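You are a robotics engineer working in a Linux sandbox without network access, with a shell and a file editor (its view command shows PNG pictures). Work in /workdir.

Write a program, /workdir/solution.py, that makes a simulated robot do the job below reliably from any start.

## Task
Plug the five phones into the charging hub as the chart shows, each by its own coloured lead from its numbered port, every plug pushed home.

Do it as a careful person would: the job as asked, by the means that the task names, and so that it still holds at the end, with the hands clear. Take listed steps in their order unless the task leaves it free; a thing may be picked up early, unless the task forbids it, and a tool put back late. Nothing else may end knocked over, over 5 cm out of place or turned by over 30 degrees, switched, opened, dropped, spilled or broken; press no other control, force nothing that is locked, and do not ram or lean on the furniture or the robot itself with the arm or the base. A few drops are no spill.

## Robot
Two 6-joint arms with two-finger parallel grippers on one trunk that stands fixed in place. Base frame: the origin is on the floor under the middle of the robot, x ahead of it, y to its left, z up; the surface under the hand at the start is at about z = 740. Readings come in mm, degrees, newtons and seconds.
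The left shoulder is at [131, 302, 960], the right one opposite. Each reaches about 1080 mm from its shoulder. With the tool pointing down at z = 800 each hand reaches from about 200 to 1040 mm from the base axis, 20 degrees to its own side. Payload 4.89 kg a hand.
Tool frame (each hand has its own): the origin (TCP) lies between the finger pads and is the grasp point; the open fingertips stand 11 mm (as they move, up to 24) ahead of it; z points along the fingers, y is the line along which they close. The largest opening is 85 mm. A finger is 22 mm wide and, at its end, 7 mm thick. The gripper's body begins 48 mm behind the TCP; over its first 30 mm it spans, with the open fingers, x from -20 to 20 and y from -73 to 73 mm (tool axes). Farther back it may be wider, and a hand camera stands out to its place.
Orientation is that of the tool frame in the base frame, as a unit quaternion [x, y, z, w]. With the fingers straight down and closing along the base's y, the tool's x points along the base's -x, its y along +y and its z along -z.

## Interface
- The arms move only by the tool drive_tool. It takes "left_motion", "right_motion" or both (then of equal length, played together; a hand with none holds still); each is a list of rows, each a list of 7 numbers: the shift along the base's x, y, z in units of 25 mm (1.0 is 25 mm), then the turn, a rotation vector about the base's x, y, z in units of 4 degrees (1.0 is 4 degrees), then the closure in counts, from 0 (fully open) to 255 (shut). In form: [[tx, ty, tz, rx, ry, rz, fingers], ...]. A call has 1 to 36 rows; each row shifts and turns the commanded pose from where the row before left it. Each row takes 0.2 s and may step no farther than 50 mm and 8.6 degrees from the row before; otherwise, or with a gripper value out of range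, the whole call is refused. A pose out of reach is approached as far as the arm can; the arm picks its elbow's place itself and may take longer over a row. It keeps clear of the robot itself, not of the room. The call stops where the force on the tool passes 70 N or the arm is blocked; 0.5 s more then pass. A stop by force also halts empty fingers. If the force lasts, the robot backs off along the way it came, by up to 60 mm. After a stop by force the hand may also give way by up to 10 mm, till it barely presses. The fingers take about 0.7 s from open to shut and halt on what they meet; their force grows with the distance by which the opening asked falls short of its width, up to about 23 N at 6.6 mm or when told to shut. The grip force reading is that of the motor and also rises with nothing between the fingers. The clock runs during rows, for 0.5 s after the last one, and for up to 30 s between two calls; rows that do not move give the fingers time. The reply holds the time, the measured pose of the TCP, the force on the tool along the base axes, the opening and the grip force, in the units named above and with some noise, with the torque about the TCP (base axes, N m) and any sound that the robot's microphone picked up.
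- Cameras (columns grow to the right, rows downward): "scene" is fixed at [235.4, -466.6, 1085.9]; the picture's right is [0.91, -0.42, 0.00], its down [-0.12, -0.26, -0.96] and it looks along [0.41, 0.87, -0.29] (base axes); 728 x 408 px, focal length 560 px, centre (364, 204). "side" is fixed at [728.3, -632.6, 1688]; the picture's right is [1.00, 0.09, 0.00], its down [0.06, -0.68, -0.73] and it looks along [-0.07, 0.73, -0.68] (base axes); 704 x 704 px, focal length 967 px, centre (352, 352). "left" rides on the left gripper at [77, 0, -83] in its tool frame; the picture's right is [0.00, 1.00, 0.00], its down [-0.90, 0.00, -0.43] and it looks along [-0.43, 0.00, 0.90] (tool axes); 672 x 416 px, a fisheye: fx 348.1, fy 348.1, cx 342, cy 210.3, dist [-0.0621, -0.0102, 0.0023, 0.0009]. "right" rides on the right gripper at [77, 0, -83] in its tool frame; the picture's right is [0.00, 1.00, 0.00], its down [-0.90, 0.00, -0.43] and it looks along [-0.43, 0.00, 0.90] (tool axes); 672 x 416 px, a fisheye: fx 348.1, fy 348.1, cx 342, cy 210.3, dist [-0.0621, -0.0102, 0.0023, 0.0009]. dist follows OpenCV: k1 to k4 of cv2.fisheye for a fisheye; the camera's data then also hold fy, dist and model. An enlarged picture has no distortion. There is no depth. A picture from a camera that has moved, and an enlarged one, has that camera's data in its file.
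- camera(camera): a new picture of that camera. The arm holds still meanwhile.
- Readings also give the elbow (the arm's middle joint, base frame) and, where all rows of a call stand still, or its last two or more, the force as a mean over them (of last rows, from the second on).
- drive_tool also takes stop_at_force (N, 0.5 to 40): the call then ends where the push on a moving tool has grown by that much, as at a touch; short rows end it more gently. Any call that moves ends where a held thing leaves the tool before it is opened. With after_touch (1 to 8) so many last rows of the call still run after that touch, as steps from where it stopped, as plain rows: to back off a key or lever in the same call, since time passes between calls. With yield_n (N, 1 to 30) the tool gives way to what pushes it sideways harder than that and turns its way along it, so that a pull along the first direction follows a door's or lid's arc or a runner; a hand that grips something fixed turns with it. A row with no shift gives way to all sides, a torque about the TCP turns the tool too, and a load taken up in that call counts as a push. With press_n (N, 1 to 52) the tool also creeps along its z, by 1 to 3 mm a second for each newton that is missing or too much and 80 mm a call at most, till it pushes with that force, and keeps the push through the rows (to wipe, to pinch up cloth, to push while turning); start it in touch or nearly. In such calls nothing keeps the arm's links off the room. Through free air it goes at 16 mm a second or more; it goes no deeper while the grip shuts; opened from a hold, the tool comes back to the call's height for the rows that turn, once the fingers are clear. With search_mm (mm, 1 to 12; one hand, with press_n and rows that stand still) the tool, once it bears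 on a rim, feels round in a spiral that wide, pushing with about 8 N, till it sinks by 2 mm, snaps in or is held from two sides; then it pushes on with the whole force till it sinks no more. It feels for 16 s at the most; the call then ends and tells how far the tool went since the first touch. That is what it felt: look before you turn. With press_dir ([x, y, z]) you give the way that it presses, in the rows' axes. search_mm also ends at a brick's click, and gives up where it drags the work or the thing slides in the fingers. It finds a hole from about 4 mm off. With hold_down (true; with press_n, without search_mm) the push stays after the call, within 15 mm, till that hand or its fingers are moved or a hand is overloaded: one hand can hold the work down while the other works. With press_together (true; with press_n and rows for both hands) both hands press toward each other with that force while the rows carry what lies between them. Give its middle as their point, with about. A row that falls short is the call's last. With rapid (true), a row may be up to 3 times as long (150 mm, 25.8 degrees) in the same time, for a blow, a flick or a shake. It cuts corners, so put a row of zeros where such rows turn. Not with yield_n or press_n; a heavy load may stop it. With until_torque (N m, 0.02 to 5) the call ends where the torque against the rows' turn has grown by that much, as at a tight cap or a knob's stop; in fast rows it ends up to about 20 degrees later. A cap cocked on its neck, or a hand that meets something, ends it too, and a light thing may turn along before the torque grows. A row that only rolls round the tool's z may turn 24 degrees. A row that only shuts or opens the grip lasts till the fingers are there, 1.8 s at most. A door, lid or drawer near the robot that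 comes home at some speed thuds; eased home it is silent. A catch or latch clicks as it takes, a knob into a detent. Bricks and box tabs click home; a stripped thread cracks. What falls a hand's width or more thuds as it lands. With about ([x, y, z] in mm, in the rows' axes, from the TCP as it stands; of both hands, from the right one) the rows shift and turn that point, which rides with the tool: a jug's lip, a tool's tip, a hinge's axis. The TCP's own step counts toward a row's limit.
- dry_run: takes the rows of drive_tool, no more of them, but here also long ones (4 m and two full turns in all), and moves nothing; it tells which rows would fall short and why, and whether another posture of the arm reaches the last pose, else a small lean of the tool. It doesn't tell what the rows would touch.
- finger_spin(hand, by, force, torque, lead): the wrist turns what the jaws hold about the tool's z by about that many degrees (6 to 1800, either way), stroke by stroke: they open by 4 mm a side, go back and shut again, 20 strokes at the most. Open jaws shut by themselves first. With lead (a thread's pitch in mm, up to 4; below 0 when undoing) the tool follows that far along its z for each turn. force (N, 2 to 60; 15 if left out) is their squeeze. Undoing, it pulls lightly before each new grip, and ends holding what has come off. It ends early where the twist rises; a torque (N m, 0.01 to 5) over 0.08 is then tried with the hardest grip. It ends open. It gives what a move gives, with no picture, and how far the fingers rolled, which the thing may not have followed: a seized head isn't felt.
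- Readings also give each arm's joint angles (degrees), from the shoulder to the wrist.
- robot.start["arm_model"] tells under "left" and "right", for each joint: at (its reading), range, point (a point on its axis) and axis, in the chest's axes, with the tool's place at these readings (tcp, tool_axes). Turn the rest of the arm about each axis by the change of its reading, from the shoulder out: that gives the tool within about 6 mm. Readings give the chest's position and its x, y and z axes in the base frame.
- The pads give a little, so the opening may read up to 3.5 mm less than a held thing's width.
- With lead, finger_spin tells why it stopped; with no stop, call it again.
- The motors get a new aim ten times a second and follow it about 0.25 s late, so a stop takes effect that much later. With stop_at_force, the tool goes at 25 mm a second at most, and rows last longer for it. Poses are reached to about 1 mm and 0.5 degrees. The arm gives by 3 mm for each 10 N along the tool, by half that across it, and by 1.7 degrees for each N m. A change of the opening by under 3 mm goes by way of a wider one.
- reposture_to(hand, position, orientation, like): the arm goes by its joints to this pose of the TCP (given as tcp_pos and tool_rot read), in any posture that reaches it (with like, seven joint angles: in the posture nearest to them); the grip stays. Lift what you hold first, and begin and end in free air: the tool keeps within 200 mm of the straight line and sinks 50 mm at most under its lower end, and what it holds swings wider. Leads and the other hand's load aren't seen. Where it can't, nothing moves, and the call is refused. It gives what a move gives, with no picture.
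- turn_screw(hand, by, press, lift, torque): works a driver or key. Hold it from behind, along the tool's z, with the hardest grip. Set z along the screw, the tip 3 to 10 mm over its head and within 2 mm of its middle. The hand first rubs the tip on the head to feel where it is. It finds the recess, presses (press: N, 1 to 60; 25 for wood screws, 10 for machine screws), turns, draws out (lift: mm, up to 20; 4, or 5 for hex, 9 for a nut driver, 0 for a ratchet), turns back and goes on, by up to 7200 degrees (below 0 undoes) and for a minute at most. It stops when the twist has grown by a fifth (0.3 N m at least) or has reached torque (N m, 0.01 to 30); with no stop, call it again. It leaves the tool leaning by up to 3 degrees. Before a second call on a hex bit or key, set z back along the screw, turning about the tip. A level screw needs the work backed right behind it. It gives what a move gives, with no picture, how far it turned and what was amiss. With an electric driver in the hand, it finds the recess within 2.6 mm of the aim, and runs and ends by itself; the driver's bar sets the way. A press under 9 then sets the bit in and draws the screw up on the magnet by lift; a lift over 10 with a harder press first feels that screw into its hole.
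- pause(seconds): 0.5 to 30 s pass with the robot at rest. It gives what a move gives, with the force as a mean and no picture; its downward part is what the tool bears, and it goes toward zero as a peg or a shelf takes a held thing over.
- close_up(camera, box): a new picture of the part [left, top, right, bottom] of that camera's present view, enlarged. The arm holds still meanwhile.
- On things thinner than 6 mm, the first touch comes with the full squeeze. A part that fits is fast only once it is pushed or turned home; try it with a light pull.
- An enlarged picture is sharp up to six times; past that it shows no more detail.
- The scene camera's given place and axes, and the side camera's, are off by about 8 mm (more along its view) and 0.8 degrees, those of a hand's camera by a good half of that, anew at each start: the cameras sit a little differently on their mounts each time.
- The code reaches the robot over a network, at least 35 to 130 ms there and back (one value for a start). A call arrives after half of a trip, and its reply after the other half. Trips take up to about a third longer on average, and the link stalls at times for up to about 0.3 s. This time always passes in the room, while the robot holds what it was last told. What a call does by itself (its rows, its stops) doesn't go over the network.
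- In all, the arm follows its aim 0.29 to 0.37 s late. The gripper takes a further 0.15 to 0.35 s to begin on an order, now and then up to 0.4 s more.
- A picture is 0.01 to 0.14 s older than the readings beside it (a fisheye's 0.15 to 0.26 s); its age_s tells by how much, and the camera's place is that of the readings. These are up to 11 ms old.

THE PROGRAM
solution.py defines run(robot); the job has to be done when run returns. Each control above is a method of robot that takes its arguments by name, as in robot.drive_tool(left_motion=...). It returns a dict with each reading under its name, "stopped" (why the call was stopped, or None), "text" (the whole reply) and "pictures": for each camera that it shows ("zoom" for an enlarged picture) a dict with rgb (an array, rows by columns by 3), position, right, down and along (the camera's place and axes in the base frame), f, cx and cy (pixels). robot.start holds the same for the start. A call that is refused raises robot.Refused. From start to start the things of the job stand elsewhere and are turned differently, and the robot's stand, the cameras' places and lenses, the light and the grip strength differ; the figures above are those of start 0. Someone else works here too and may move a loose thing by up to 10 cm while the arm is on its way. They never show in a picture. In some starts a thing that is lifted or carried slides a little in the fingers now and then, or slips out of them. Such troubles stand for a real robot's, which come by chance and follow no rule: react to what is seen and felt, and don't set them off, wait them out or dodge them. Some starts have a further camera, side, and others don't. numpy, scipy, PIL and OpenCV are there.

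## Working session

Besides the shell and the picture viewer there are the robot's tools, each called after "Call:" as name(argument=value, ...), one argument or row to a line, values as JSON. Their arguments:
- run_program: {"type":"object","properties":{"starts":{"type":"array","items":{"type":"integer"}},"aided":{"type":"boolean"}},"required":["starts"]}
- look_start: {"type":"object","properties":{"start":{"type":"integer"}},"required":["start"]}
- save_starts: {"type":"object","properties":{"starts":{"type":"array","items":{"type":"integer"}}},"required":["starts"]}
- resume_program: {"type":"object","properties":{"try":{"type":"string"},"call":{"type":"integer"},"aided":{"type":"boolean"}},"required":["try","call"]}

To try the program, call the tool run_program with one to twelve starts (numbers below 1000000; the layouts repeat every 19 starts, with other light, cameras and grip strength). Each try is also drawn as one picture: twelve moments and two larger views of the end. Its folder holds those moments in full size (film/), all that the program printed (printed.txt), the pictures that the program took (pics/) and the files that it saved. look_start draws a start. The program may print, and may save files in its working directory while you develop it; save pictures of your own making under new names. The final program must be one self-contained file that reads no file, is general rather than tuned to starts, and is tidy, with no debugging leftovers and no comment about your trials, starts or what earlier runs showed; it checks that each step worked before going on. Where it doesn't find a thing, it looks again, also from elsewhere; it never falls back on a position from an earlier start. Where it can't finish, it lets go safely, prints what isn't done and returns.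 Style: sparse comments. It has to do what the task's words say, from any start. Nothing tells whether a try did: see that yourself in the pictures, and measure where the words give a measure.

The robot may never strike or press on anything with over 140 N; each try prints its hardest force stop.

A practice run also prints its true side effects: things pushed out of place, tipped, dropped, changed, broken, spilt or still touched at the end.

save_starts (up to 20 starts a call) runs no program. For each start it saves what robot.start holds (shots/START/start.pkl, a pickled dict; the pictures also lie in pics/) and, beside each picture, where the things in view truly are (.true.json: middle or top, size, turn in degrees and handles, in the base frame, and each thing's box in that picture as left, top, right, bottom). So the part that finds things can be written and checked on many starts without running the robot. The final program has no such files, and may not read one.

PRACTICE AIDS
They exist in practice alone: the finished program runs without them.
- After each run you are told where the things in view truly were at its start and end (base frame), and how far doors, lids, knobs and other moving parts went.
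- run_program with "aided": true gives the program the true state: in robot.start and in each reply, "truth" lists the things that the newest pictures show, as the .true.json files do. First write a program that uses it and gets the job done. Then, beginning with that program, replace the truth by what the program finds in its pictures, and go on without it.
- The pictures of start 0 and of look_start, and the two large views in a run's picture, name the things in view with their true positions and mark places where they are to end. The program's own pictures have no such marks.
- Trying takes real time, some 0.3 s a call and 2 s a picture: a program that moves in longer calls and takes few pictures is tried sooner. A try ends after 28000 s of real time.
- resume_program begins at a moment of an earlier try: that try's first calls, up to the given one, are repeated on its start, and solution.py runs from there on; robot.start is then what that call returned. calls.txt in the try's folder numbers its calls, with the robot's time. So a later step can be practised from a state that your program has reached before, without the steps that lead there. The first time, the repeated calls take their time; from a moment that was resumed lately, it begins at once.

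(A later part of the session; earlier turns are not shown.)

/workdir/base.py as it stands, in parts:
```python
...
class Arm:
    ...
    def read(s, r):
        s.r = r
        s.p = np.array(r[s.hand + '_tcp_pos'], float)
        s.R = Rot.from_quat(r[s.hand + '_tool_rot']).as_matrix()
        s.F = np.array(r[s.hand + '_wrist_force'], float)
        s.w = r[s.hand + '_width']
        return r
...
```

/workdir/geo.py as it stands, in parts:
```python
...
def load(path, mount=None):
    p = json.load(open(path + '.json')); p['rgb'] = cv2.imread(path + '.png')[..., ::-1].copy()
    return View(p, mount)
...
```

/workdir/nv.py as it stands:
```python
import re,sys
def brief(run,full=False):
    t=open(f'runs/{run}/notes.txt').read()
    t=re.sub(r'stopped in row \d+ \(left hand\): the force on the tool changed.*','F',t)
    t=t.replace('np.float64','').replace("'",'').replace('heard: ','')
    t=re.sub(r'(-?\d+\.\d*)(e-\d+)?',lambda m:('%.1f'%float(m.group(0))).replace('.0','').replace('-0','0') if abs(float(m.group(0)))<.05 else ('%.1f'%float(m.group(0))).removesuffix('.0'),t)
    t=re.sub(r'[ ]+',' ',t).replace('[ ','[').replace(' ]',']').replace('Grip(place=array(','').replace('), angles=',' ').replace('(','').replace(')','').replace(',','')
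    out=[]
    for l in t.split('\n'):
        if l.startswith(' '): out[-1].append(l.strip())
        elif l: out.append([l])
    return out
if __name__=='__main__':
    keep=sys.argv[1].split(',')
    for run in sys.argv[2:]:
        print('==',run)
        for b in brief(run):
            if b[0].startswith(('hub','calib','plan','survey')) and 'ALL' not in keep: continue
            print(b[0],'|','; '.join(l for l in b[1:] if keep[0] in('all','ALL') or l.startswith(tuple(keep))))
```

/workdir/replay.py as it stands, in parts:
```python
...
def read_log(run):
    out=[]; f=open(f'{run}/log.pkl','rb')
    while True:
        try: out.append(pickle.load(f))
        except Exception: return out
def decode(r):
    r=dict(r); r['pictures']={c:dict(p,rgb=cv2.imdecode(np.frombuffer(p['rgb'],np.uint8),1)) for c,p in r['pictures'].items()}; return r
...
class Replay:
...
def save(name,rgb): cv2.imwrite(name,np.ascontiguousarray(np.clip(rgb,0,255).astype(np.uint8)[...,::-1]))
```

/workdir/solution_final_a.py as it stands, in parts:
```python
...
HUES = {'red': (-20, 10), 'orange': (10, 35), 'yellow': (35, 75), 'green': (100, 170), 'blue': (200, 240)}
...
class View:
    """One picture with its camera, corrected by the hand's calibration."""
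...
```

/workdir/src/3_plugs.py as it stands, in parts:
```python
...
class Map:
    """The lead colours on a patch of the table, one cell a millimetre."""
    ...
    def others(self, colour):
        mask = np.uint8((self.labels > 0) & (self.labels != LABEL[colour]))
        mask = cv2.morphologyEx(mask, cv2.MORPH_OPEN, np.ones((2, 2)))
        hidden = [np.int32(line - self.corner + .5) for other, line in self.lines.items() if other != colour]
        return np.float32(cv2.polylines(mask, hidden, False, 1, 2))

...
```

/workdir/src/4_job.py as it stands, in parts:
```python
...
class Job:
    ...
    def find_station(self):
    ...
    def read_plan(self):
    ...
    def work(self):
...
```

```bash
cd /workdir && python3 nv.py all 023_start3005 | cut -c1-420 | grep -v "^check\|^ *option" | head -60; python3 - <<'E'
for r in ('022','023'):
    L=[l.split() for l in open(f'/workdir/runs/{r}_start3005/calls.txt')]
    t=0;out=[]
    for l in L:
        d=float(l[1])-t;t=float(l[1])
        out.append((f'[{l[0]}]' if l[3]!='drive_tool' else f'{d:.1f}'))
    print(r,' '.join(out))
E
ls runs/022_start3005/pics | head -8
```

```text
== 023_start3005
shift yellow 24 [-287.9 -254.1 -0.3] 129 0 0 opening=20 [-390 -134.9 0] 0 t 39.5 call 26 | down [-0.8 -0.5 1.2] [-0.9 -0.2 0.2] None; width 2.6; carried True [-390.2 -135.3 31.7] 2.5 [0 -0.2 -0.1] None
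take orange [-64 -230.9 4] t 97.6 call 42 | located narrow [-62.9 -231.3 3.6] [-39.7 -1.1 0.8] 0.9; grip [-65.2  -229.4 0] -39.7 -1 0 opening=22.5; down [-0.3 0.6 0.4] [0.6 -0.1 0.7] None; width 12.7; guess [2.6 -0.9 -21.3] [0.1 -0.1 0.8]; held [2.8 -0.1 -21.3] [0 0.5 0] 1 w 12.7; held [2.7 0.1 -21.3] [-0.1 0.4 0] 1 w 12.7; socket [0.7 0.3 0] 0.9; aligned [0.2 0.2 -0.6]; pushed: short -0.7 [-13.7 -0.3 21.6] [-0.6 0.1
take orange [-48 -224.9 4] t 145.9 call 71 | located wide [-46.8 -224.1 3.5] [13.4 -0.1 0.8] 0.9; grip [-49.8 -224.7 0] 13.4 -0.1 0 opening=26.1; down [-0.3 0.2 0.8] [0.4 0.2 -0.4] None; width 15.9; guess [3.2 -0.1 -21.5] [0.3 -0.3 1.1]; held [3.2 -0.1 -21.5] [0 -0.4 0.1] 1 w 15.9; held [3.3 -0.1 -21.5] [0 -0.7 0.1] 1 w 15.9; socket [0.4 0.4 0] 0.8; aligned [0.4 -0.4 -0.1]; pushed: short -0.5 [-15.1 0 21.8] [-2.8 1.2
take yellow [-237 -189.9 4] t 192.9 call 98 | located narrow [-236.1 -190.7 3.5] [-2.7 -0.5 1.5] 0.9; grip [-239.1 -190.6 0] -2.7 -0.5 0 opening=22.6; down [0 -0.6 1.4] [0.2 0 -0.4] None; width 12.4; guess [2.7 -0.2 -21.4] [-0.1 0 1.7]; held [3.1 0 -21.4] [-0.1 0.9 0] 1 w 12.4; held [3.1 -0.2 -21.4] [-0.1 0.8 0] 1 w 12.4; socket [0.7 0.3 0] 0.8; aligned [-0.6 0.1 -0.3]; pushed: short -1 [-13.7 0.1 21.5] [-3.2 -0.9 1.
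take yellow [-202 -88.9 4] t 239.3 call 122 | located wide [-200.5 -86.8 4] [80.3 0.7 -1.4] 0.8; grip [-201 -89.8 0] 80.3 0.7 0 opening=26.2; down [1 0.2 -0.5] [0.5 -0.4 -0.2] None; width 16.1; guess [2.7 0.9 -20.3] [-0.1 0 -1.2]; held [3 0.3 -20.3] [0 -0.7 0] 1 w 16.1; held [3.5 -0.1 -20.2] [0.2 -0.5 0.1] 0.9 w 16.1; socket [0.4 0.3 0] 0.7; aligned [0.5 0 -0.3]; pushed: short -0.5 [-15.2 0 20.3] [-0.8 -0.5 -1.5] sna
shift blue 24 [-224.5 9.2 -0.3] -110 0 0 opening=20 [-390 5.1 0] 0 t 285.8 call 145 | down [0 -0.3 0] [-0.1 0.9 0.9] None; width 2.6; carried True [-389.3 4.4 31.4] 2.6 [-0.7 0.1 -0.1] None
take blue [-238 -52.9 4] t 336.1 call 159 | located wide [-235.8 -52.7 3.6] [1.2 0.2 -3.6] 0.9; grip [-238.8 -52.8 0] 1.2 0.2 0 opening=26.5; down [0.3 -0.9 -0.3] [-0.1 0.9 -0.4] None; width 16; guess [2.6 0.4 -20.3] [-0.5 -0.1 -3.6]; held [2.4 -0.2 -20.4] [0.1 -1 0] 1 w 16; held [2.8 -0.2 -20.4] [0 -0.6 -0.1] 1 w 16; socket [0.6 0.2 0] 0.8; aligned [0 0.2 0]; pushed: short -0.3 [-14.7 -0.1 20.5] [-0.6 0.3 -0.4] snap
take blue [-217 88.1 4] t 379.2 call 181 | located narrow [-215.5 89.4 3.9] [79.8 0.1 -2.3] 0.9; grip [-216.1 86.5 0] 79.8 0.1 0 opening=22.7; down [-0.1 -0.5 -0.4] [0.4 -0.5 0.4] None; width 12.2; guess [3.5 0 -20.7] [0 -0.5 -2.3]; held [4.1 0.3 -20.7] [0 -1.7 0] 1 w 12.2; held [4.5 -0.1 -20.7] [0.2 -1.6 0] 0.8 w 12.2; socket [0.5 0.2 0] 0.7; aligned [0.3 0.3 0.2]; pushed: short -1.1 [-16.1 0.3 20.5] [-1.3 0.4 -1.6]
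shift green 24 [-187.1 183.4 -0.3] -119 0 0 opening=20 [-390 -44.9 0] 0 t 426 call 204 | down [0.6 -0.9 -0.1] [0.6 0.5 -0.5] None; width 2.7; carried True [-389.5 -44.7 32.8] 2.5 [-0.6 0.2 -0.1] None
take green [-234 -2.9 4] t 484.2 call 218 | located wide [-232 -2.1 4.2] [0 -0.7 2.6] 0.8; grip [-235 -2.1 0] 0 -0.7 0 opening=26.4; down [-0.1 -0.4 0.5] [0.1 0.5 -0.2] None; width 15.9; guess [2.9 0.2 -21.2] [0.2 -0.2 2.2]; held [3 -0.4 -21.3] [0.2 -0.1 -0.1] 1 w 15.9; held [3 -0.5 -21.3] [0.1 -0.1 -0.1] 0.8 w 15.9; socket [0.2 0.1 0] 0.8; aligned [0.4 0.4 -0.2]; pushed: short -0.2 [-14.8 0.2 21.5] [-2.4 -0.3 -0.4] 
take green [-207 -89.9 4] t 527.4 call 240 | located narrow [-204.6 -89 3.1] [-86.2 0.1 3.5] 0.8; grip [-204.8 -86.1 0] -86.2 0.1 0 opening=22.8; down [0.1 -1.4 0.5] [0.5 -0.3 -0.3] None; width 12.4; guess [2.2 -0.4 -21.5] [0 -0.4 3.4]; held [2.9 -0.1 -21.5] [0 -1.2 0] 0.9 w 12.4; held [2.3 -0.4 -21.5] [-0.1 -1.5 0] 0.9 w 12.4; socket [0.5 0.1 0] 0.8; aligned [0.9 0.2 -0.1]; pushed: short -1 [-13.8 0.8 21.3] [-1.3 -0
shift red 24 [-303.5 89.8 -0.3] 125.5 0 0 opening=20 [-380 145.1 0] 0 t 574.8 call 264 | down [-1.4 1.3 0.2] [0.5 0 0.1] None; width 2.4; carried True [-379 145.1 32.5] 2.5 [-0.8 0 -0.5] None
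shift red 24 [-381  152.9 -0.3] -108 0 0 opening=20 [-380 175.1 0] 0 t 631.7 call 281 | down [-0.7 -0.6 -0.5] [0.1 0 0.6] None; width 3; carried True [-378.9 175 32.9] 3 [-0.1 0.3 -0.4] None
take red [-228 226.1 4] t 687.8 call 296 | located narrow [-227.1 229.3 3.4] [-1.2 -0.4 -1.6] 0.9; grip [-230.1 229.3 0] -1.2 -0.4 0 opening=22.6; down [0.6 0.7 -0.6] [-0.7 -0.2 0.7] None; width 12.6; guess [2.3 -0.8 -20.5] [-0.1 -0.6 -1.8]; held [2.5 0 -20.4] [0 -0.3 0] 1 w 12.6; held [2.7 -0.1 -20.4] [0 -0.6 0] 1 w 12.6; socket [0.3 0.3 0] 0.7; aligned [0 -0.2 -0.2]; pushed: short -1.1 [-13.8 -0.7 20.4] [-1.6 -0.4 
take red [-192 107.1 4] t 731.6 call 319 | located wide [-191.1 106.9 4.2] [-72.3 -0.3 2.1] 0.8; grip [-192 109.7 0] -72.3 -0.3 0 opening=26.3; down [1.5 0.2 -0.1] [-0.1 0.1 -0.2] None; width 16.3; guess [2.9 -0.5 -20.7] [0.1 -0.6 2.1]; held [3.5 -0.1 -20.7] [-0.1 -0.5 0] 0.9 w 16.3; held [2.9 -0.3 -20.7] [-0.1 -0.8 0.1] 1 w 16.3; socket [0.2 0.2 0] 0.7; aligned [0.1 -0.1 -0.2]; pushed: short -0.5 [-14.8 0.3 20.7] [-
end {} {yellow: 1 blue: 1 green: 1 red: 2} | 
022 4.0 2.7 [3] 3.4 [5] 2.1 [7] 2.7 [9] 2.8 [11] 2.3 [13] 2.3 [15] 2.6 [17] 2.6 [19] 3.0 [21] 4.4 [23] 4.2 [25] [26] 3.7 4.6 0.9 2.5 1.6 0.9 12.2 12.6 9.2 0.9 1.8 2.0 4.9 [40] [41] 6.0 [43] 1.9 [45] 2.1 [47] 2.2 2.7 2.6 1.5 2.3 [53] 6.8 [55] 1.0 0.9 0.9 3.8 1.3 [61] 1.7 4.7 [64] [65] 6.2 [67] 1.9 [69] 2.1 [71] 2.0 1.8 2.5 1.5 2.4 [77] 9.0 [79] 1.1 0.9 4.2 1.8 [84] 1.6 4.2 [87] [88] 5.7 [90] 2.0 [92] 2.2 [94] 1.9 1.7 2.5 1.0 1.3 2.4 [101] 11.0 [103] 1.1 0.9 3.9 1.3 [108] 1.6 4.5 [111] [112] 5.3 [114] 1.9 [116] 2.1 [118] 2.1 4.5 2.6 1.3 2.3 [124] 10.0 [126] 1.0 4.0 1.3 [130] 1.6 4.2 [133] [134] 2.7 4.1 2.6 1.5 1.0 12.6 13.6 2.3 1.0 1.1 1.9 5.0 [147] [148] 5.2 [150] 2.0 [152] 2.2 [154] 2.0 1.7 1.0 2.5 0.9 1.4 2.3 [162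] 10.2 [164] 1.0 0.9 4.0 1.4 [169] 1.6 4.2 [172] [173] 5.1 [175] 1.9 [177] 2.1 [179] 2.0 4.4 2.5 1.3 2.8 [185] 10.7 [187] 1.1 0.9 1.0 0.9 0.9 1.0 0.9 3.8 1.3 [197] 1.6 4.3 [200] [201] 2.6 4.3 2.3 1.4 0.9 12.1 12.8 10.9 1.0 1.3 1.9 5.0 [214] [215] 4.6 [217] 1.9 [219] 2.2 [221] 2.2 1.7 1.0 2.5 1.0 0.9 1.5 2.4 [230] 10.8 [232] 1.0 4.0 1.2 [236] 1.6 4.3 [239] [240] 4.6 [242] 2.0 [244] 2.2 [246] 2.4 4.8 0.9 2.5 1.4 2.3 [253] 10.3 [255] 1.0 3.8 1.4 [259] 1.6 4.3 [262] [263] 2.3 4.3 2.5 1.4 0.9 12.3 13.1 7.4 0.9 1.6 1.9 4.9 [276] [277] 2.3 4.7 1.0 2.6 1.6 0.9 12.2 12.4 10.1 0.9 1.4 1.9 5.0 [291] [292] 2.3 4.7 2.6 1.9 0.9 12.1 12.7 8.8 0.9 1.8 2.0 4.9 [305] [306] 4.8 [308] 2.0 [310] 2.2 [312] 2.1 1.7 1.0 2.5 1.7 2.4 [319] 10.4 [321] 1.0 4.1 1.3 [325] 1.6 4.1 [328] [329] 4.8 [331] 2.0 [333] 2.2 [335] 2.1 4.5 0.9 1.0 2.5 1.3 2.4 [343] 9.5 [345] 1.0 0.9 0.9 1.0 0.9 1.0 0.9 3.6 1.4 [355] 1.6 4.9 [358] 1.7 [360] 1.8 [362] 1.8 [364] 1.5 [366] 1.6 [368] 1.6 [370] 1.6 [372] 1.7 [374] 1.8 [376] 1.6
023 4.0 2.8 [3] 3.2 [5] 2.1 [7] 2.7 [9] 2.7 [11] 2.3 [13] 2.2 [15] 2.6 [17] 2.6 [19] 3.1 [21] 4.4 [23] 4.1 [25] [26] 3.2 4.5 0.9 2.6 0.9 1.5 1.0 12.2 12.5 9.2 1.0 1.5 2.0 4.9 [41] [42] 6.5 [44] 1.9 [46] 2.2 [48] 2.1 2.7 0.9 2.6 1.5 2.3 [55] 6.8 [57] 1.0 0.9 1.0 0.9 1.0 0.9 0.9 4.0 1.3 [67] 1.7 4.7 [70] [71] 5.9 [73] 2.0 [75] 2.2 [77] 2.0 1.7 1.0 2.5 1.5 2.4 [84] 9.0 [86] 1.1 0.9 1.0 1.0 0.9 4.1 1.8 [94] 1.6 4.2 [97] [98] 6.0 [100] 2.0 [102] 2.2 [104] 2.1 1.8 2.3 0.9 1.4 2.3 [111] 10.9 [113] 1.0 0.9 4.1 1.9 [118] 1.6 4.6 [121] [122] 5.2 [124] 2.0 [126] 2.1 [128] 2.0 4.6 0.9 2.6 1.5 2.3 [135] 10.1 [137] 1.0 4.1 1.8 [141] 1.6 4.1 [144] [145] 2.7 4.1 2.6 1.5 0.9 12.7 13.6 2.3 1.0 1.8 1.9 5.0 [158] [159] 5.5 [161] 2.0 [163] 2.1 [165] 2.2 1.8 2.5 1.4 2.3 [171] 10.5 [173] 1.0 4.1 1.3 [177] 1.6 4.2 [180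] [181] 5.6 [183] 2.0 [185] 2.2 [187] 2.1 4.4 2.5 1.3 2.8 [193] 10.7 [195] 1.0 1.0 3.6 1.3 [200] 1.6 4.3 [203] [204] 2.6 4.3 2.5 1.4 0.9 12.2 12.8 11.7 0.9 1.8 2.0 4.9 [217] [218] 5.0 [220] 2.0 [222] 2.1 [224] 2.2 1.8 2.5 1.5 2.3 [230] 11.1 [232] 1.0 4.0 1.3 [236] 1.6 4.3 [239] [240] 5.0 [242] 2.0 [244] 2.1 [246] 2.3 4.8 0.9 2.5 1.0 1.5 2.3 [254] 10.1 [256] 1.1 3.9 1.3 [260] 1.6 4.4 [263] [264] 2.3 4.4 0.9 0.9 2.6 0.9 1.3 1.0 12.2 13.0 7.9 0.9 1.6 1.9 5.0 [280] [281] 2.5 4.7 0.9 2.6 1.5 0.9 12.1 12.8 8.7 1.0 1.3 1.9 5.0 [295] [296] 4.9 [298] 2.0 [300] 2.1 [302] 2.1 1.7 1.0 2.5 1.5 2.4 [309] 10.3 [311] 1.0 3.9 1.3 [315] 1.7 4.7 [318] [319] 4.6 [321] 2.0 [323] 2.2 [325] 2.0 4.2 0.9 2.5 1.0 1.5 2.4 [333] 9.4 [335] 1.0 1.0 0.9 0.9 1.0 4.0 1.4 [343] 1.6 3.8 [346] 1.8 [348] 1.8 [350] 1.9 [352] 1.6 [354] 1.6 [356] 1.6 [358] 1.6 [360] 1.8 [362] 1.8 [364] 1.5
000_left.json
000_left.png
000_right.json
000_right.png
000_scene.json
000_scene.png
000_side.json
000_side.png
```

```bash
cd /workdir && cat > solution.py <<'E'
def run(robot):
    print(robot.start['text'][:600])
E
python3 - <<'E'
import json,glob,numpy as np
np.set_printoptions(suppress=True,precision=0)
for f in sorted(glob.glob('/workdir/runs/022_start3005/pics/*.json'))[4:]:
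    j=json.load(open(f))
    print(f.split('/')[-1][:3],np.array(j['position'])-[725,295,740],end='; ')
E
```

```text
004 [-337.   35.  304.]; 006 [-243.    8.  178.]; 009 [-225.    7.   87.]; 011 [-185. -106.  133.]; 014 [-136.  -45.  222.]; 016 [-97.   3. 240.]; 018 [-134.   53.  222.]; 021 [-178.  119.  134.]; 023 [-178.    1.  263.]; 026 [-210.  240.  207.]; 028 [-208. -239.  208.]; 031 [-211.  -20.  620.]; 032 [-211.  -20.  620.]; 052 [-212.  -20.  620.]; 053 [-212.  -20.  620.]; 056 [-160. -232.  200.]; 058 [ -88. -167.  199.]; 060 [ -90. -296.  201.]; 068 [-126. -181.  160.]; 071 [-108. -320.  140.]; 078 [ -92. -320.  140.]; 081 [-212.  -21.  620.]; 082 [-212.  -21.  620.]; 085 [-144. -222.  201.]; 087 [ -74. -159.  199.]; 089 [ -74. -289.  200.]; 096 [-124. -242.  162.]; 099 [-110.  -79.  140.]; 104 [-93. -80. 139.]; 108 [-211.  -20.  619.]; 109 [-211.  -20.  619.]; 112 [-330. -180.  199.]; 114 [-259. -115.  201.]; 116 [-260. -243.  200.]; 124 [-312. -180.  161.]; 127 [-107. -241.  139.]; 132 [ -92. -239.  138.]; 136 [-211.  -19.  620.]; 137 [-211.  -19.  620.]; 139 [-298.  -84.  200.]; 141 [-229.  -18.  198.]; 143 [-229. -149.  200.]; 150 [-215. -167.  158.]; 153 [-116.    0.  135.]; 157 [-97.  -1. 137.]; 160 [-209.  -22.  620.]; 161 [-209.  -22.  620.]; 177 [-210.  -21.  620.]; 178 [-210.  -21.  620.]; 180 [-328.  -45.  200.]; 182 [-257.   20.  200.]; 185 [-258. -111.  200.]; 193 [-309.  -49.  162.]; 196 [-111.  -42.  140.]; 201 [-92. -41. 140.]; 204 [-210.  -20.  617.]; 205 [-210.  -20.  617.]; 207 [-310.   91.  200.]; 210 [-241.  156.  198.]; 212 [-240.   26.  199.]; 218 [-232.   -5.  160.]; 221 [-111.  160.  135.]; 231 [-95. 160. 137.]; 234 [-210.  -20.  620.]; 235 [-210.  -20.  620.]; 250 [-210.  -21.  619.]; 251 [-210.  -21.  619.]; 254 [-327.    4.  201.];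 256 [-257.   68.  199.]; 258 [-256.  -62.  200.]; 267 [-310.    6.  161.]; 270 [-113.   80.  137.]; 274 [-92.  79. 139.]; 277 [-213.  -20.  618.]; 278 [-212.  -20.  618.]; 280 [-305.  -82.  198.]; 282 [-234.  -16.  198.]; 284 [-235. -146.  198.]; 292 [-213.   -3.  160.]; 294 [-110. -159.  136.]; 298 [ -94. -160.  137.]; 302 [-209.  -21.  619.]; 303 [-209.  -21.  619.]; 317 [-211.  -22.  619.]; 318 [-211.  -22.  619.]; 333 [-210.  -20.  620.]; 334 [-210.  -20.  620.]; 349 [-210.  -20.  622.]; 350 [-210.  -20.  622.]; 352 [-318.   96.  203.]; 354 [-248.  162.  202.]; 356 [-247.   33.  203.]; 363 [-301.   96.  163.]; 366 [-109.   41.  141.]; 370 [-90.  40. 140.]; 373 [-211.  -21.  621.]; 374 [-211.  -21.  621.]; 376 [-298.  210.  200.]; 378 [-227.  275.  200.]; 380 [-228.  146.  201.]; 388 [-216.  132.  161.]; 391 [-109.  238.  140.]; 401 [-93. 240. 139.]; 404 [ -31. -320.  235.]; 406 [ -30. -241.  235.]; 408 [ -30. -161.  238.]; 410 [-30. -80. 237.]; 412 [-30. -41. 236.]; 414 [-30.  -0. 235.]; 416 [-30.  40. 235.]; 418 [-31.  80. 236.]; 420 [-30. 161. 235.]; 422 [-30. 241. 237.]; 
```

Call:
resume_program(
  try="022_start3005",
  call=377,
)

```text
start 3005: the program ran to its end; ended at 843 s after 0 calls; force stops 0; side effects: none; picture: runs/024_start3005/film.png
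truly, at the start (base frame, mm): red charging lead middle [470.0, 434.0, 743.0]; wide red plug middle [573.0, 464.0, 745.0], turned -53.0 degrees; narrow red plug middle [527.0, 524.0, 744.0], turned -53.0 degrees; green charging lead middle [593.0, 451.0, 742.0]; wide green plug middle [700.0, 448.0, 744.0], turned -113.0 degrees; narrow green plug middle [670.0, 378.0, 744.0], turned -113.0 degrees; blue charging lead middle [562.0, 280.0, 742.0]; wide blue plug middle [645.0, 213.0, 744.0], turned -108.0 degrees; narrow blue plug middle [668.0, 286.0, 744.0], turned -108.0 degrees; yellow charging lead middle [489.0, 79.0, 742.0]; wide yellow plug middle [558.0, 161.0, 744.0], turned -61.0 degrees; narrow yellow plug middle [594.0, 94.0, 744.0], turned -61.0 degrees; orange charging lead middle [608.0, 82.0, 742.0]; wide orange plug middle [709.0, 123.0, 744.0], turned -130.0 degrees; narrow orange plug middle [660.0, 65.0, 744.0], turned -130.0 degrees; spray pump middle [520.0, -130.0, 784.0], turned -90.0 degrees
truly, at the end (base frame, mm): red charging lead middle [473.0, 435.0, 743.0]; wide red plug middle [573.0, 464.0, 745.0], turned -53.0 degrees; narrow red plug middle [534.0, 523.0, 744.0], turned -53.0 degrees; green charging lead middle [593.0, 451.0, 742.0]; wide green plug middle [700.0, 448.0, 744.0], turned -113.0 degrees; narrow green plug middle [670.0, 378.0, 744.0], turned -113.0 degrees; blue charging lead middle [562.0, 280.0, 742.0]; wide blue plug middle [645.0, 213.0, 744.0], turned -108.0 degrees; narrow blue plug middle [668.0, 286.0, 744.0], turned -108.0 degrees; yellow charging lead middle [395.0, 160.0, 742.0]; wide yellow plug middle [500.0, 200.0, 744.0], turned -94.0 degrees; narrow yellow plug middle [487.0, 105.0, 744.0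], turned -92.0 degrees; orange charging lead middle [644.0, 85.0, 761.0]; wide orange plug middle [712.0, 215.0, 776.0], turned -90.0 degrees; narrow orange plug middle [711.0, -25.0, 776.0], turned -90.0 degrees; white customer phone middle [795.0, 535.0, 776.0], turned -90.0 degrees
time_s: 843.0
left_tcp_pos: [742.8, 535.7, 954.7]
left_tool_rot: [0.003, 0.985, -0.004, -0.172]
left_wrist_force: [0.4, 0.2, 1.0]
left_torque: [0.02, -0.01, -0.04]
left_width: 84.8
left_grasp_force: 0.1
left_joint angles: [-18.7, 41.3, 0.0, 58.1, 80.5, 95.9, -18.0]
left_elbow: [328.4, 502.3, 1279.4]
right_tcp_pos: [379.9, -360.1, 1090.2]
right_tool_rot: [0.0, 1.0, 0.0, 0.001]
right_wrist_force: [0.9, 0.3, 0.2]
right_torque: [0.0, 0.0, 0.01]
right_width: 85.1
right_grasp_force: 0.0
right_joint angles: [-13.8, -27.4, 0.0, 118.2, 90.8, 89.9, -13.8]
right_elbow: [-130.2, -365.4, 1338.2]
left joint
```

```bash
cd /workdir && cp solution_final_a.py solution.py; ls runs/*/log.pkl | wc -l; python3 - <<'E'
import pickle,glob,numpy as np,re
np.set_printoptions(suppress=True,precision=1,linewidth=160)
rows=[]
for f in sorted(glob.glob('/workdir/runs/0[12]*/log.pkl')):
    if int(f.split('/')[-2][:3])<13: continue
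    fh=open(f,'rb');prev=None
    while True:
        try:n,kw,r=pickle.load(fh)
        except Exception:break
        if n=='drive_tool' and 'left_motion' in kw and len(kw['left_motion'])==1 and kw['left_motion'][0]==[0]*6+[255] and prev is not None and prev['left_width']>5:
            rows.append((f.split('/')[-2],prev['left_width'],r['left_width'],prev['left_tcp_pos'][2]-740,r['left_tcp_pos'][2]-740,prev['left_wrist_force'][2],r['left_wrist_force'][2],np.hypot(*r['left_wrist_force'][:2]),r['time_s']-prev['time_s'],r['stopped']))
        prev=r
pickle.dump(rows,open('/tmp/close.pkl','wb'))
a=np.array([r[1:9] for r in rows])
for name,m in(('cable',a[:,1]<5),('plug',a[:,1]>=5)):
    b=a[m];print(name,len(b));print(np.percentile(b,[0,5,50,95,99,100],axis=0))
for r in sorted(rows,key=lambda r:-r[6])[:15]:print(r[0],np.array(r[1:9]),r[9])
E
```

```text
59
cable 266
[[ 12.9   0.   24.   24.   -1.4  -1.5   0.    1.2]
 [ 19.1   0.   24.1  24.1  -0.7  -0.6   0.2   1.2]
 [ 19.7   2.7  24.5  24.5   0.2   0.2   0.7   1.4]
 [ 28.6   3.2 137.4 137.4   2.3   3.2   1.5   1.6]
 [ 28.9   3.4 232.1 232.1   4.    5.3   2.7   1.8]
 [ 28.9   3.4 274.5 274.5   5.2  11.1   3.8   5.7]]
plug 448
[[12.6  7.3 23.7 24.1 -1.4 -2.1  0.   1. ]
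 [21.3 12.1 24.  24.3 -0.8 -0.7  0.2  1.2]
 [23.6 12.8 24.9 24.9  0.1  0.2  0.6  1.4]
 [27.  16.2 55.5 55.5  1.2  1.9  1.4  1.6]
 [31.7 16.9 56.5 56.4  2.4  3.6  2.5  1.8]
 [36.9 18.  56.8 56.8  3.1  4.4  3.5  1.9]]
021_start4001 [19.3  2.9 24.4 24.4  1.9 11.1  2.   1.3] None
013_start5 [20.3  2.6 24.1 24.1  5.2  7.2  1.4  1.8] None
019_start4000 [17.4  0.  34.7 36.9  1.   5.6  0.9  1.5] None
018_start16 [20.1  2.3 26.2 26.1  4.7  5.1  3.2  1.5] None
017_start1015 [27.5 16.1 24.2 24.6  2.9  4.4  1.6  1.5] None
013_start5 [22.1 12.4 23.9 24.1  2.   3.9  1.4  1.6] None
020_start4000 [27.3 16.1 23.8 24.3  0.4  3.9  0.7  1.3] None
018_start15 [19.   3.1 24.2 24.1  1.6  3.8  1.2  1.3] None
017_start6 [22.9 12.3 24.  24.3  2.7  3.7  0.4  1.8] None
018_start18 [27.4  0.  31.1 32.6  0.4  3.7  2.9  1.6] None
017_start6 [19.7  2.7 24.1 24.1  3.2  3.6  1.1  1.5] None
019_start4005 [19.6  3.2 26.8 26.9  1.6  3.6  3.8  5.7] None
021_start4000 [22.3 12.3 24.  24.3  3.1  3.6  0.2  1.3] None
019_start4002 [22.2 12.5 24.2 24.5  2.6  3.5  0.7  1.9] None
019_start4000 [20.   1.7 24.1 24.   3.7  3.4  2.6  1.3] None
```

```bash
cd /workdir && python3 - <<'E'
import cv2,glob,numpy as np
ims=[]
for a,b in((302,303),(317,318),(333,334),(349,350)):
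    p=[cv2.imread(glob.glob(f'runs/022_start3005/pics/{k:03d}_*.png')[0]) for k in(a,b)]
    im=cv2.resize(p[0],(480,int(480*p[0].shape[0]/p[0].shape[1])))
    cv2.putText(im,str(a),(5,20),0,.7,(0,0,255),2);ims.append(im)
cv2.imwrite('v/a.png',np.hstack(ims))
E
sed -n 288,308p runs/022_start3005/calls.txt
```

```text
288 671.5 s drive_tool
289 673.4 s drive_tool
290 678.4 s drive_tool
291 678.4 s close_up
292 678.5 s close_up
293 680.8 s drive_tool
294 685.5 s drive_tool
295 688.1 s drive_tool
296 690.0 s drive_tool
297 690.9 s drive_tool
298 703.0 s drive_tool
299 715.7 s drive_tool
300 724.5 s drive_tool
301 725.4 s drive_tool
302 727.2 s drive_tool
303 729.2 s drive_tool
304 734.1 s drive_tool
305 734.2 s close_up
306 734.2 s close_up
307 739.0 s drive_tool
308 739.0 s close_up
```

View /workdir/v/a.png

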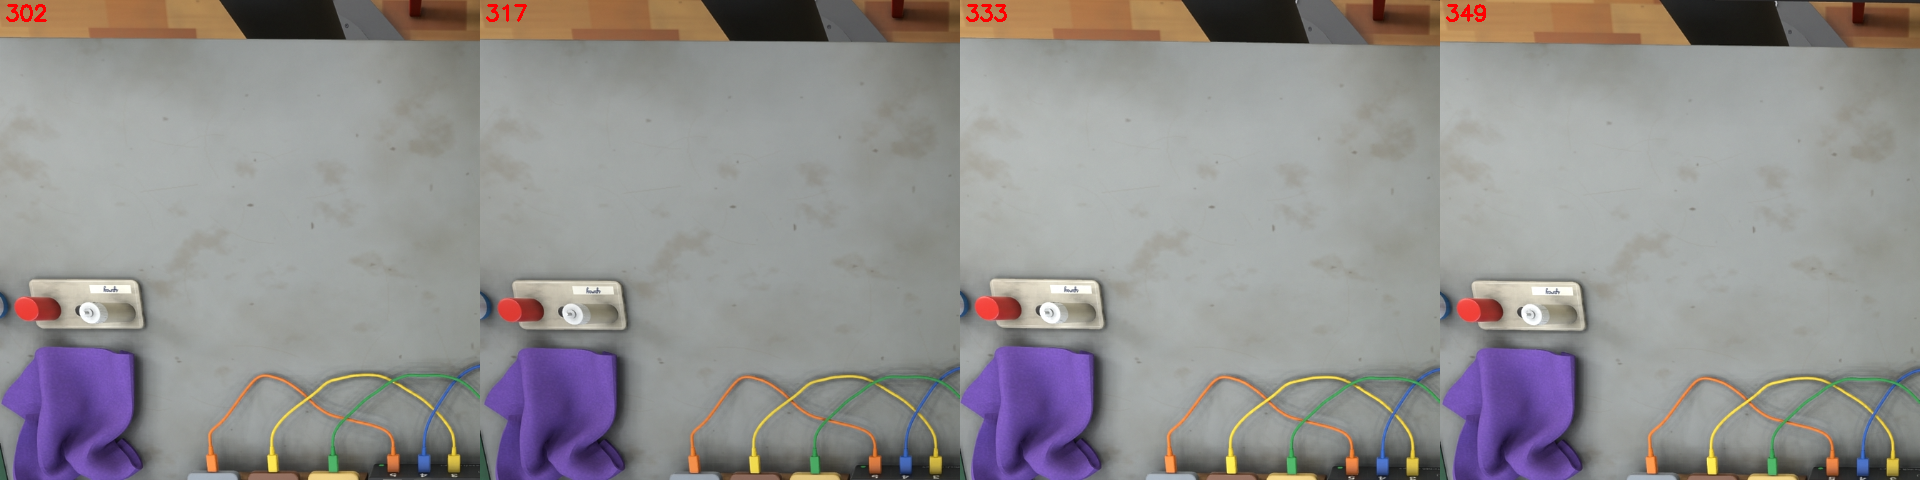

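```bash
cd /workdir && python3 - <<'E'
import cv2,glob,numpy as np,json
ims=[]
for b in(303,318,334,350):
    p=cv2.imread(glob.glob(f'runs/022_start3005/pics/{b:03d}_*.png')[0])
    im=cv2.resize(p,(480,int(480*p.shape[0]/p.shape[1])))
    cv2.putText(im,str(b),(5,20),0,.7,(0,0,255),2);ims.append(im)
    j=json.load(open(glob.glob(f'runs/022_start3005/pics/{b:03d}_*.json')[0]));print(j['position'],j['along'],j['right'])
cv2.imwrite('v/a.png',np.hstack(ims))
E
```

```text
[516.0, 274.4, 1359.3] [0.2257, 0.0027, -0.9742] [0.0018, 1.0, 0.0031]
[514.2, 273.3, 1359.2] [0.2252, 0.0005, -0.9743] [0.0006, 1.0, 0.0006]
[514.6, 275.3, 1359.6] [0.2212, 0.0033, -0.9752] [-0.0074, 1.0, 0.0017]
[515.1, 275.3, 1361.5] [0.2184, 0.0026, -0.9759] [-0.0056, 1.0, 0.0015]
```

View /workdir/v/a.png

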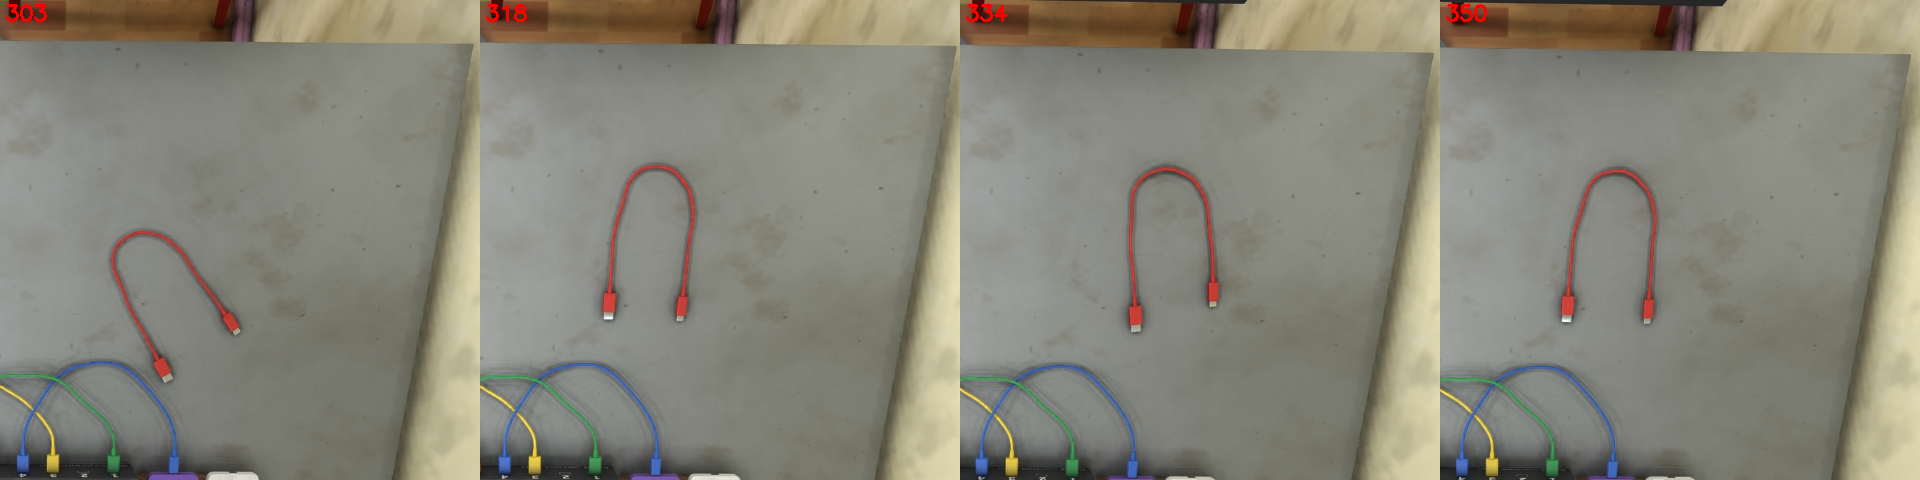

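```bash
cd /workdir && grep -n "red" runs/023_start3005/notes.txt | grep "option\|trace" | tail -12; grep calibrated runs/023_start3005/notes.txt; cat lib.py | head -60; cat replay.py | head -60
```

```text
166:  trace red 0.97 [10] [15.5, 19.2]
168:  option red crowded 1.65 cost 1.1 [([-197.0, 227.0], 30, 1.0), ([-144.0, 145.0], 30, 1.0)]
183:  trace red 0.97 [7] [15.6, 18.4]
185:  option red crowded 1.91 cost 1.8 [([-197.0, 231.0], 40, 1.0), ([-143.0, 146.0], 30, 0.99)]
200:  trace red 0.97 [8] [15.6, 19.0]
201:  option red crowded 1.77 cost 1.1 [([-198.0, 229.0], 40, 1.0), ([-143.0, 145.0], 30, 0.99)]
207:  trace red 0.97 [11] [19.0, 16.0]
208:  option red crowded 2.25 cost 2.3 [([-222.0, 98.0], 0, 1.0), ([-216.0, 183.0], 0, 1.0)]
214:  trace red 0.97 [10] [19.0, 16.2]
215:  option red crowded 0.0 cost 0.0 [([-217.0, 130.0], 0, 1.0), ([-228.0, 226.0], -10, 0.98)]
229:  trace red 0.96 [] [19.0]
230:  option red crowded 0.0 cost -12.0 [([-192.0, 107.0], -70, 0.99)]
calibrated [724.64 294.51 740.34] [-0.05 -0.    0.  ] [-0.22 -1.   -2.44  0.01  0.02 -0.36] [1.03 0.99 0.99]
from replay import *
import time,json,glob,sys,os
src=''.join(open(f'src/{f}.py').read() for f in ('1_head','2_station','3_plugs','4_job'))
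exec(src)
np.set_printoptions(suppress=True,precision=2,linewidth=170)
def note(*a): pass
def overlay(v,p,reach=.7,im=None):
    im=v.rgb.copy() if im is None else im
    pts,n,uv,c=find_edges(v,p,reach)
    o,_=outline(v,p)
    for q in v.project(p.world(o)): cv2.circle(im,tuple(int(round(a)) for a in q),1,(0,255,255),-1)
    for q in uv: cv2.circle(im,tuple(int(round(a)) for a in q),1,(255,255,255),-1)
    return im
def grid(ims,cols,scale=1):
    ims=[cv2.resize(np.float32(i),None,fx=scale,fy=scale,interpolation=cv2.INTER_AREA) for i in ims]
    while len(ims)%cols: ims.append(0*ims[0])
    return np.vstack([np.hstack(ims[k:k+cols]) for k in range(0,len(ims),cols)])
import pickle, sys, numpy as np, cv2
def read_log(run):
    out=[]; f=open(f'{run}/log.pkl','rb')
    while True:
        try: out.append(pickle.load(f))
        except Exception: return out
def decode(r):
    r=dict(r); r['pictures']={c:dict(p,rgb=cv2.imdecode(np.frombuffer(p['rgb'],np.uint8),1)) for c,p in r['pictures'].items()}; return r
class End(BaseException): pass
class Replay:
    class Refused(Exception): pass
    def __init__(s,run,stop=None):
        s.log=read_log(run); s.start=decode(s.log[0][2]); s.n=0; s.stop=stop or len(s.log)-1
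    def __getattr__(s,name):
        def call(**kw):
            if s.n>=s.stop: raise End('end')
            s.n+=1
            if s.log[s.n][0]!=name: raise End(f'diverged at {s.n}: {name} vs {s.log[s.n][0]}')
            return decode(s.log[s.n][2])
        return call
def save(name,rgb): cv2.imwrite(name,np.ascontiguousarray(np.clip(rgb,0,255).astype(np.uint8)[...,::-1]))
```

```bash
cd /workdir && cat > t1.py <<'E'
from lib import *
tabs=[]
_s=Job.survey
def survey(self):
    r=_s(self); tabs.append((self.robot.n,self.table,r)); return r
Job.survey=survey
job=Job(Replay('runs/023_start3005'))
try: job.work()
except End as e: print(e)
pal=np.array([[40,40,40],[255,0,0],[255,140,0],[255,255,0],[0,255,0],[0,120,255]])
ims=[pal[t.labels].transpose(1,0,2)[::-1,::-1] for n,t,r in tabs if n in(264,281,296)]
save('v/a.png',np.vstack(ims))
E
python3 t1.py
```

```text
(no output)
```

View /workdir/v/a.png

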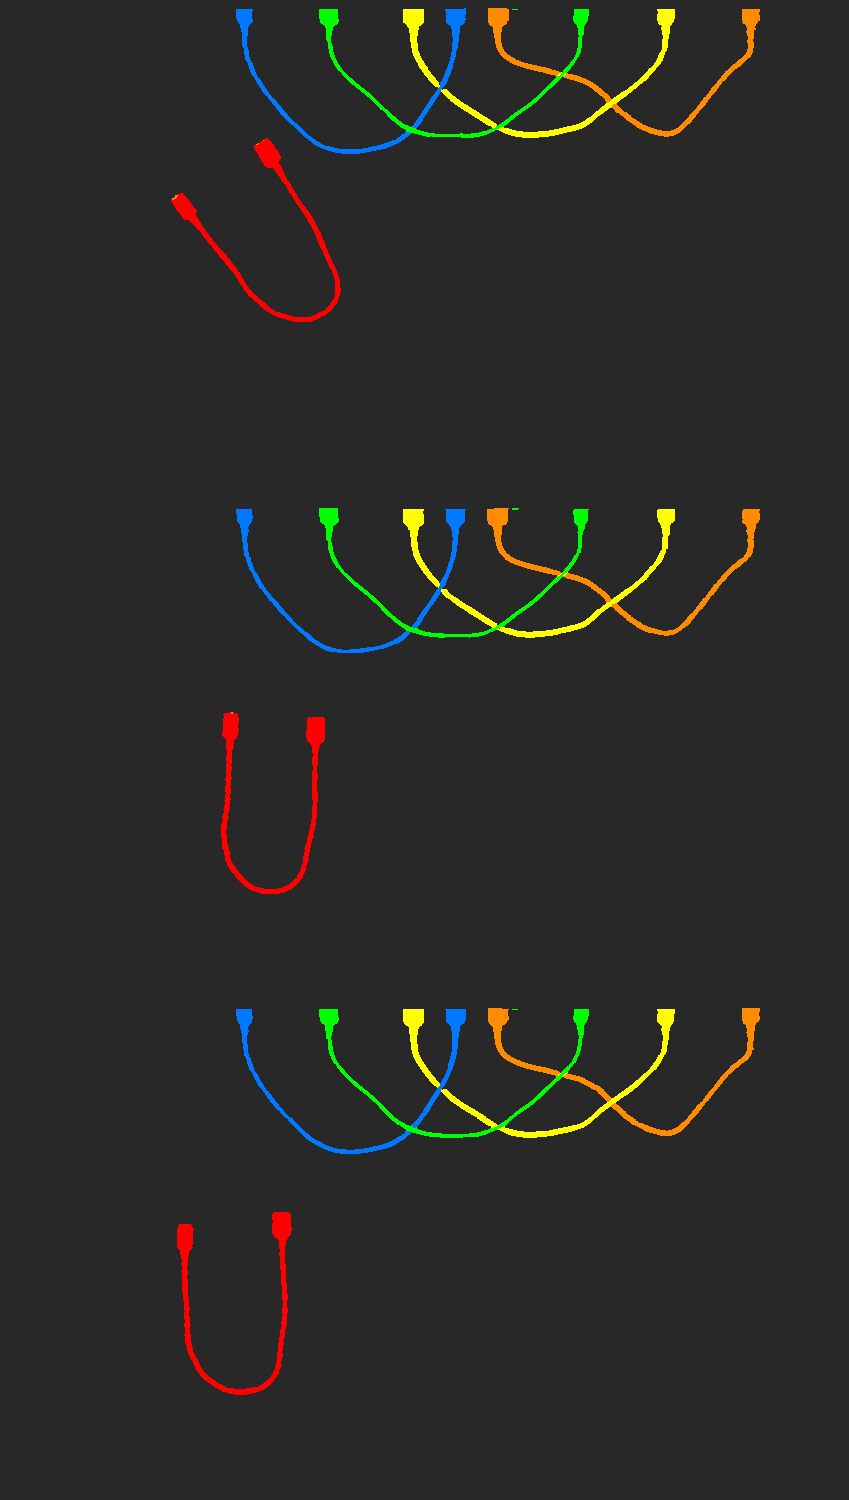

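```bash
cd /workdir && python3 - <<'E'
import pickle,glob,numpy as np
np.set_printoptions(suppress=True,precision=2,linewidth=160)
rows=[]
for f in sorted(glob.glob('/workdir/runs/0*/log.pkl')):
    if int(f.split('/')[-2][:3])<10: continue
    fh=open(f,'rb');L=[]
    while True:
        try:n,kw,r=pickle.load(fh)
        except Exception:break
        r.pop('pictures',None);L.append((n,kw,r))
    for i,(n,kw,r) in enumerate(L):
        if n=='drive_tool' and len(kw.get('left_motion',[]))==1 and kw['left_motion'][0]==[0]*6+[255] and L[i-1][2]['left_width']>5 and L[i-1][2]['left_tcp_pos'][2]<768 and L[i-1][2]['left_width']<21 and r['left_width']<5:
            p=L[i-1][2]
            w=[x[2]['left_width'] for x in L[i+1:i+5] if x[0]=='drive_tool' and x[1]['left_motion'][-1][6]==255]
            rows.append((p['left_tcp_pos'][2]-740,p['left_wrist_force'][2],r['left_wrist_force'][2],r['left_width'],min(w+[r['left_width']])))
a=np.array(rows)
for lo in np.arange(23.8,27,.2):
    b=a[(a[:,0]>=lo-.01)&(a[:,0]<lo+.19)]
    if len(b):print(round(lo,1),len(b),'F before',b[:,1].mean().round(1),b[:,1].max(),'after',b[:,2].mean().round(1),b[:,2].max(),'w',b[:,3].mean().round(1),b[:,3].min(),'lost',(b[:,4]<1.2).sum())
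E
grep -h calibrated runs/0[12]*/notes.txt | python3 -c "
import sys,re,numpy as np
z=[float(re.findall(r'-?\d+\.?\d*',l)[2]) for l in sys.stdin];print(len(z),np.percentile(z,[0,5,25,50,75,95,100]))"
cat > t2.py <<'E'
from lib import *
import sys
from multiprocessing import Pool
def one(run):
    out=[]
    log=read_log(run); notes=open(run+'/notes.txt').read()
    job=Job(Replay(run))
    try: job.find_station(); job.read_plan()
    except End as e: return run,str(e)
    low,high=job.hand.station
    import re
    for n in map(int,re.findall(r'^survey (\d+)',notes,re.M)):
        views=[View(decode(log[k][2])['pictures']['zoom'],job.hand) for k in(n-1,n)]
        t=Map(views,(-490,low-70),(500,int(high-low)+200))
        for c in HUES:
            m=np.uint8(t.others(c))
            k,lab,st,mid=cv2.connectedComponentsWithStats(m)
            own=cv2.dilate(t.own(c),np.ones((9,9)))
            for i in range(1,k):
                if st[i,4]<60 and own[lab==i].any(): out.append(int(st[i,4]))
    return run,sorted(out)
for r in Pool(4).imap(one,sorted(glob.glob('runs/017_*')+glob.glob('runs/023_*')+glob.glob('runs/018_*'))): print(*r)
E
python3 t2.py
```

```text
24.0 40 F before 1.0 5.2 after 1.3 7.2 w 2.7 1.7 lost 2
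24.2 78 F before 0.7 4.3 after 0.8 6.7 w 2.7 1.2 lost 2
24.4 41 F before 0.2 2.5 after 0.6 11.1 w 2.7 1.7 lost 0
24.6 31 F before 0.1 1.4 after -0.0 1.4 w 2.7 1.8 lost 1
24.8 29 F before 0.1 1.5 after 0.1 1.0 w 2.6 0.0 lost 2
25.0 13 F before 0.2 1.1 after 0.3 1.4 w 2.6 2.3 lost 0
25.2 18 F before -0.0 1.2 after 0.1 1.2 w 2.4 1.8 lost 1
25.4 8 F before -0.0 1.0 after 0.1 0.8 w 2.5 1.5 lost 0
25.6 6 F before -0.4 0.2 after -0.1 0.2 w 2.4 2.0 lost 0
26.2 1 F before 4.7 4.7 after 5.1 5.1 w 2.3 2.3 lost 0
26.8 1 F before 1.6 1.6 after 3.6 3.6 w 3.2 3.2 lost 0
43 [739.56  739.621 739.905 740.23  740.43  740.57  740.83 ]
runs/017_start10 [4, 7, 7, 13, 52, 54, 54, 59]
runs/017_start1008 [4, 8, 10, 10, 10, 12, 17]
runs/017_start1010 [4, 4, 4, 4, 4, 4, 6, 6, 6, 7, 7, 7, 7, 7, 7, 7, 8, 8, 8, 8, 8, 12, 12, 12, 13, 14, 15, 16, 16, 16, 17, 18, 21]
runs/017_start1011 [6, 23, 24, 24, 26, 26, 36]
runs/017_start1015 [4, 4, 15, 35]
runs/017_start12 [4]
runs/017_start2005 [8, 8, 10, 10, 10, 10, 12, 12, 15, 15, 20, 43, 43, 44, 45]
runs/017_start2009 [4, 6, 8, 8, 8, 10, 17, 18]
runs/017_start2014 [6, 10]
runs/017_start2019 [10, 12]
runs/017_start6 [4]
runs/017_start9 [6, 7, 7, 8, 10, 11, 12]
runs/018_start13 [24]
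runs/018_start15 [4, 4, 4, 4, 4, 4, 4, 4, 7, 8, 8, 8, 9, 10, 48]
runs/018_start16 [4, 6, 8, 10, 10, 11, 15, 15, 15]
runs/018_start17 []
runs/018_start18 [4, 4, 4, 4, 4, 10, 10, 14, 14, 17]
runs/023_start3005 [4, 4, 4, 4, 4, 4, 4, 4, 4, 4, 4, 4, 4, 6, 6, 7, 7, 7, 7, 8, 8, 8, 8, 8, 11, 12, 13, 13, 14]
```

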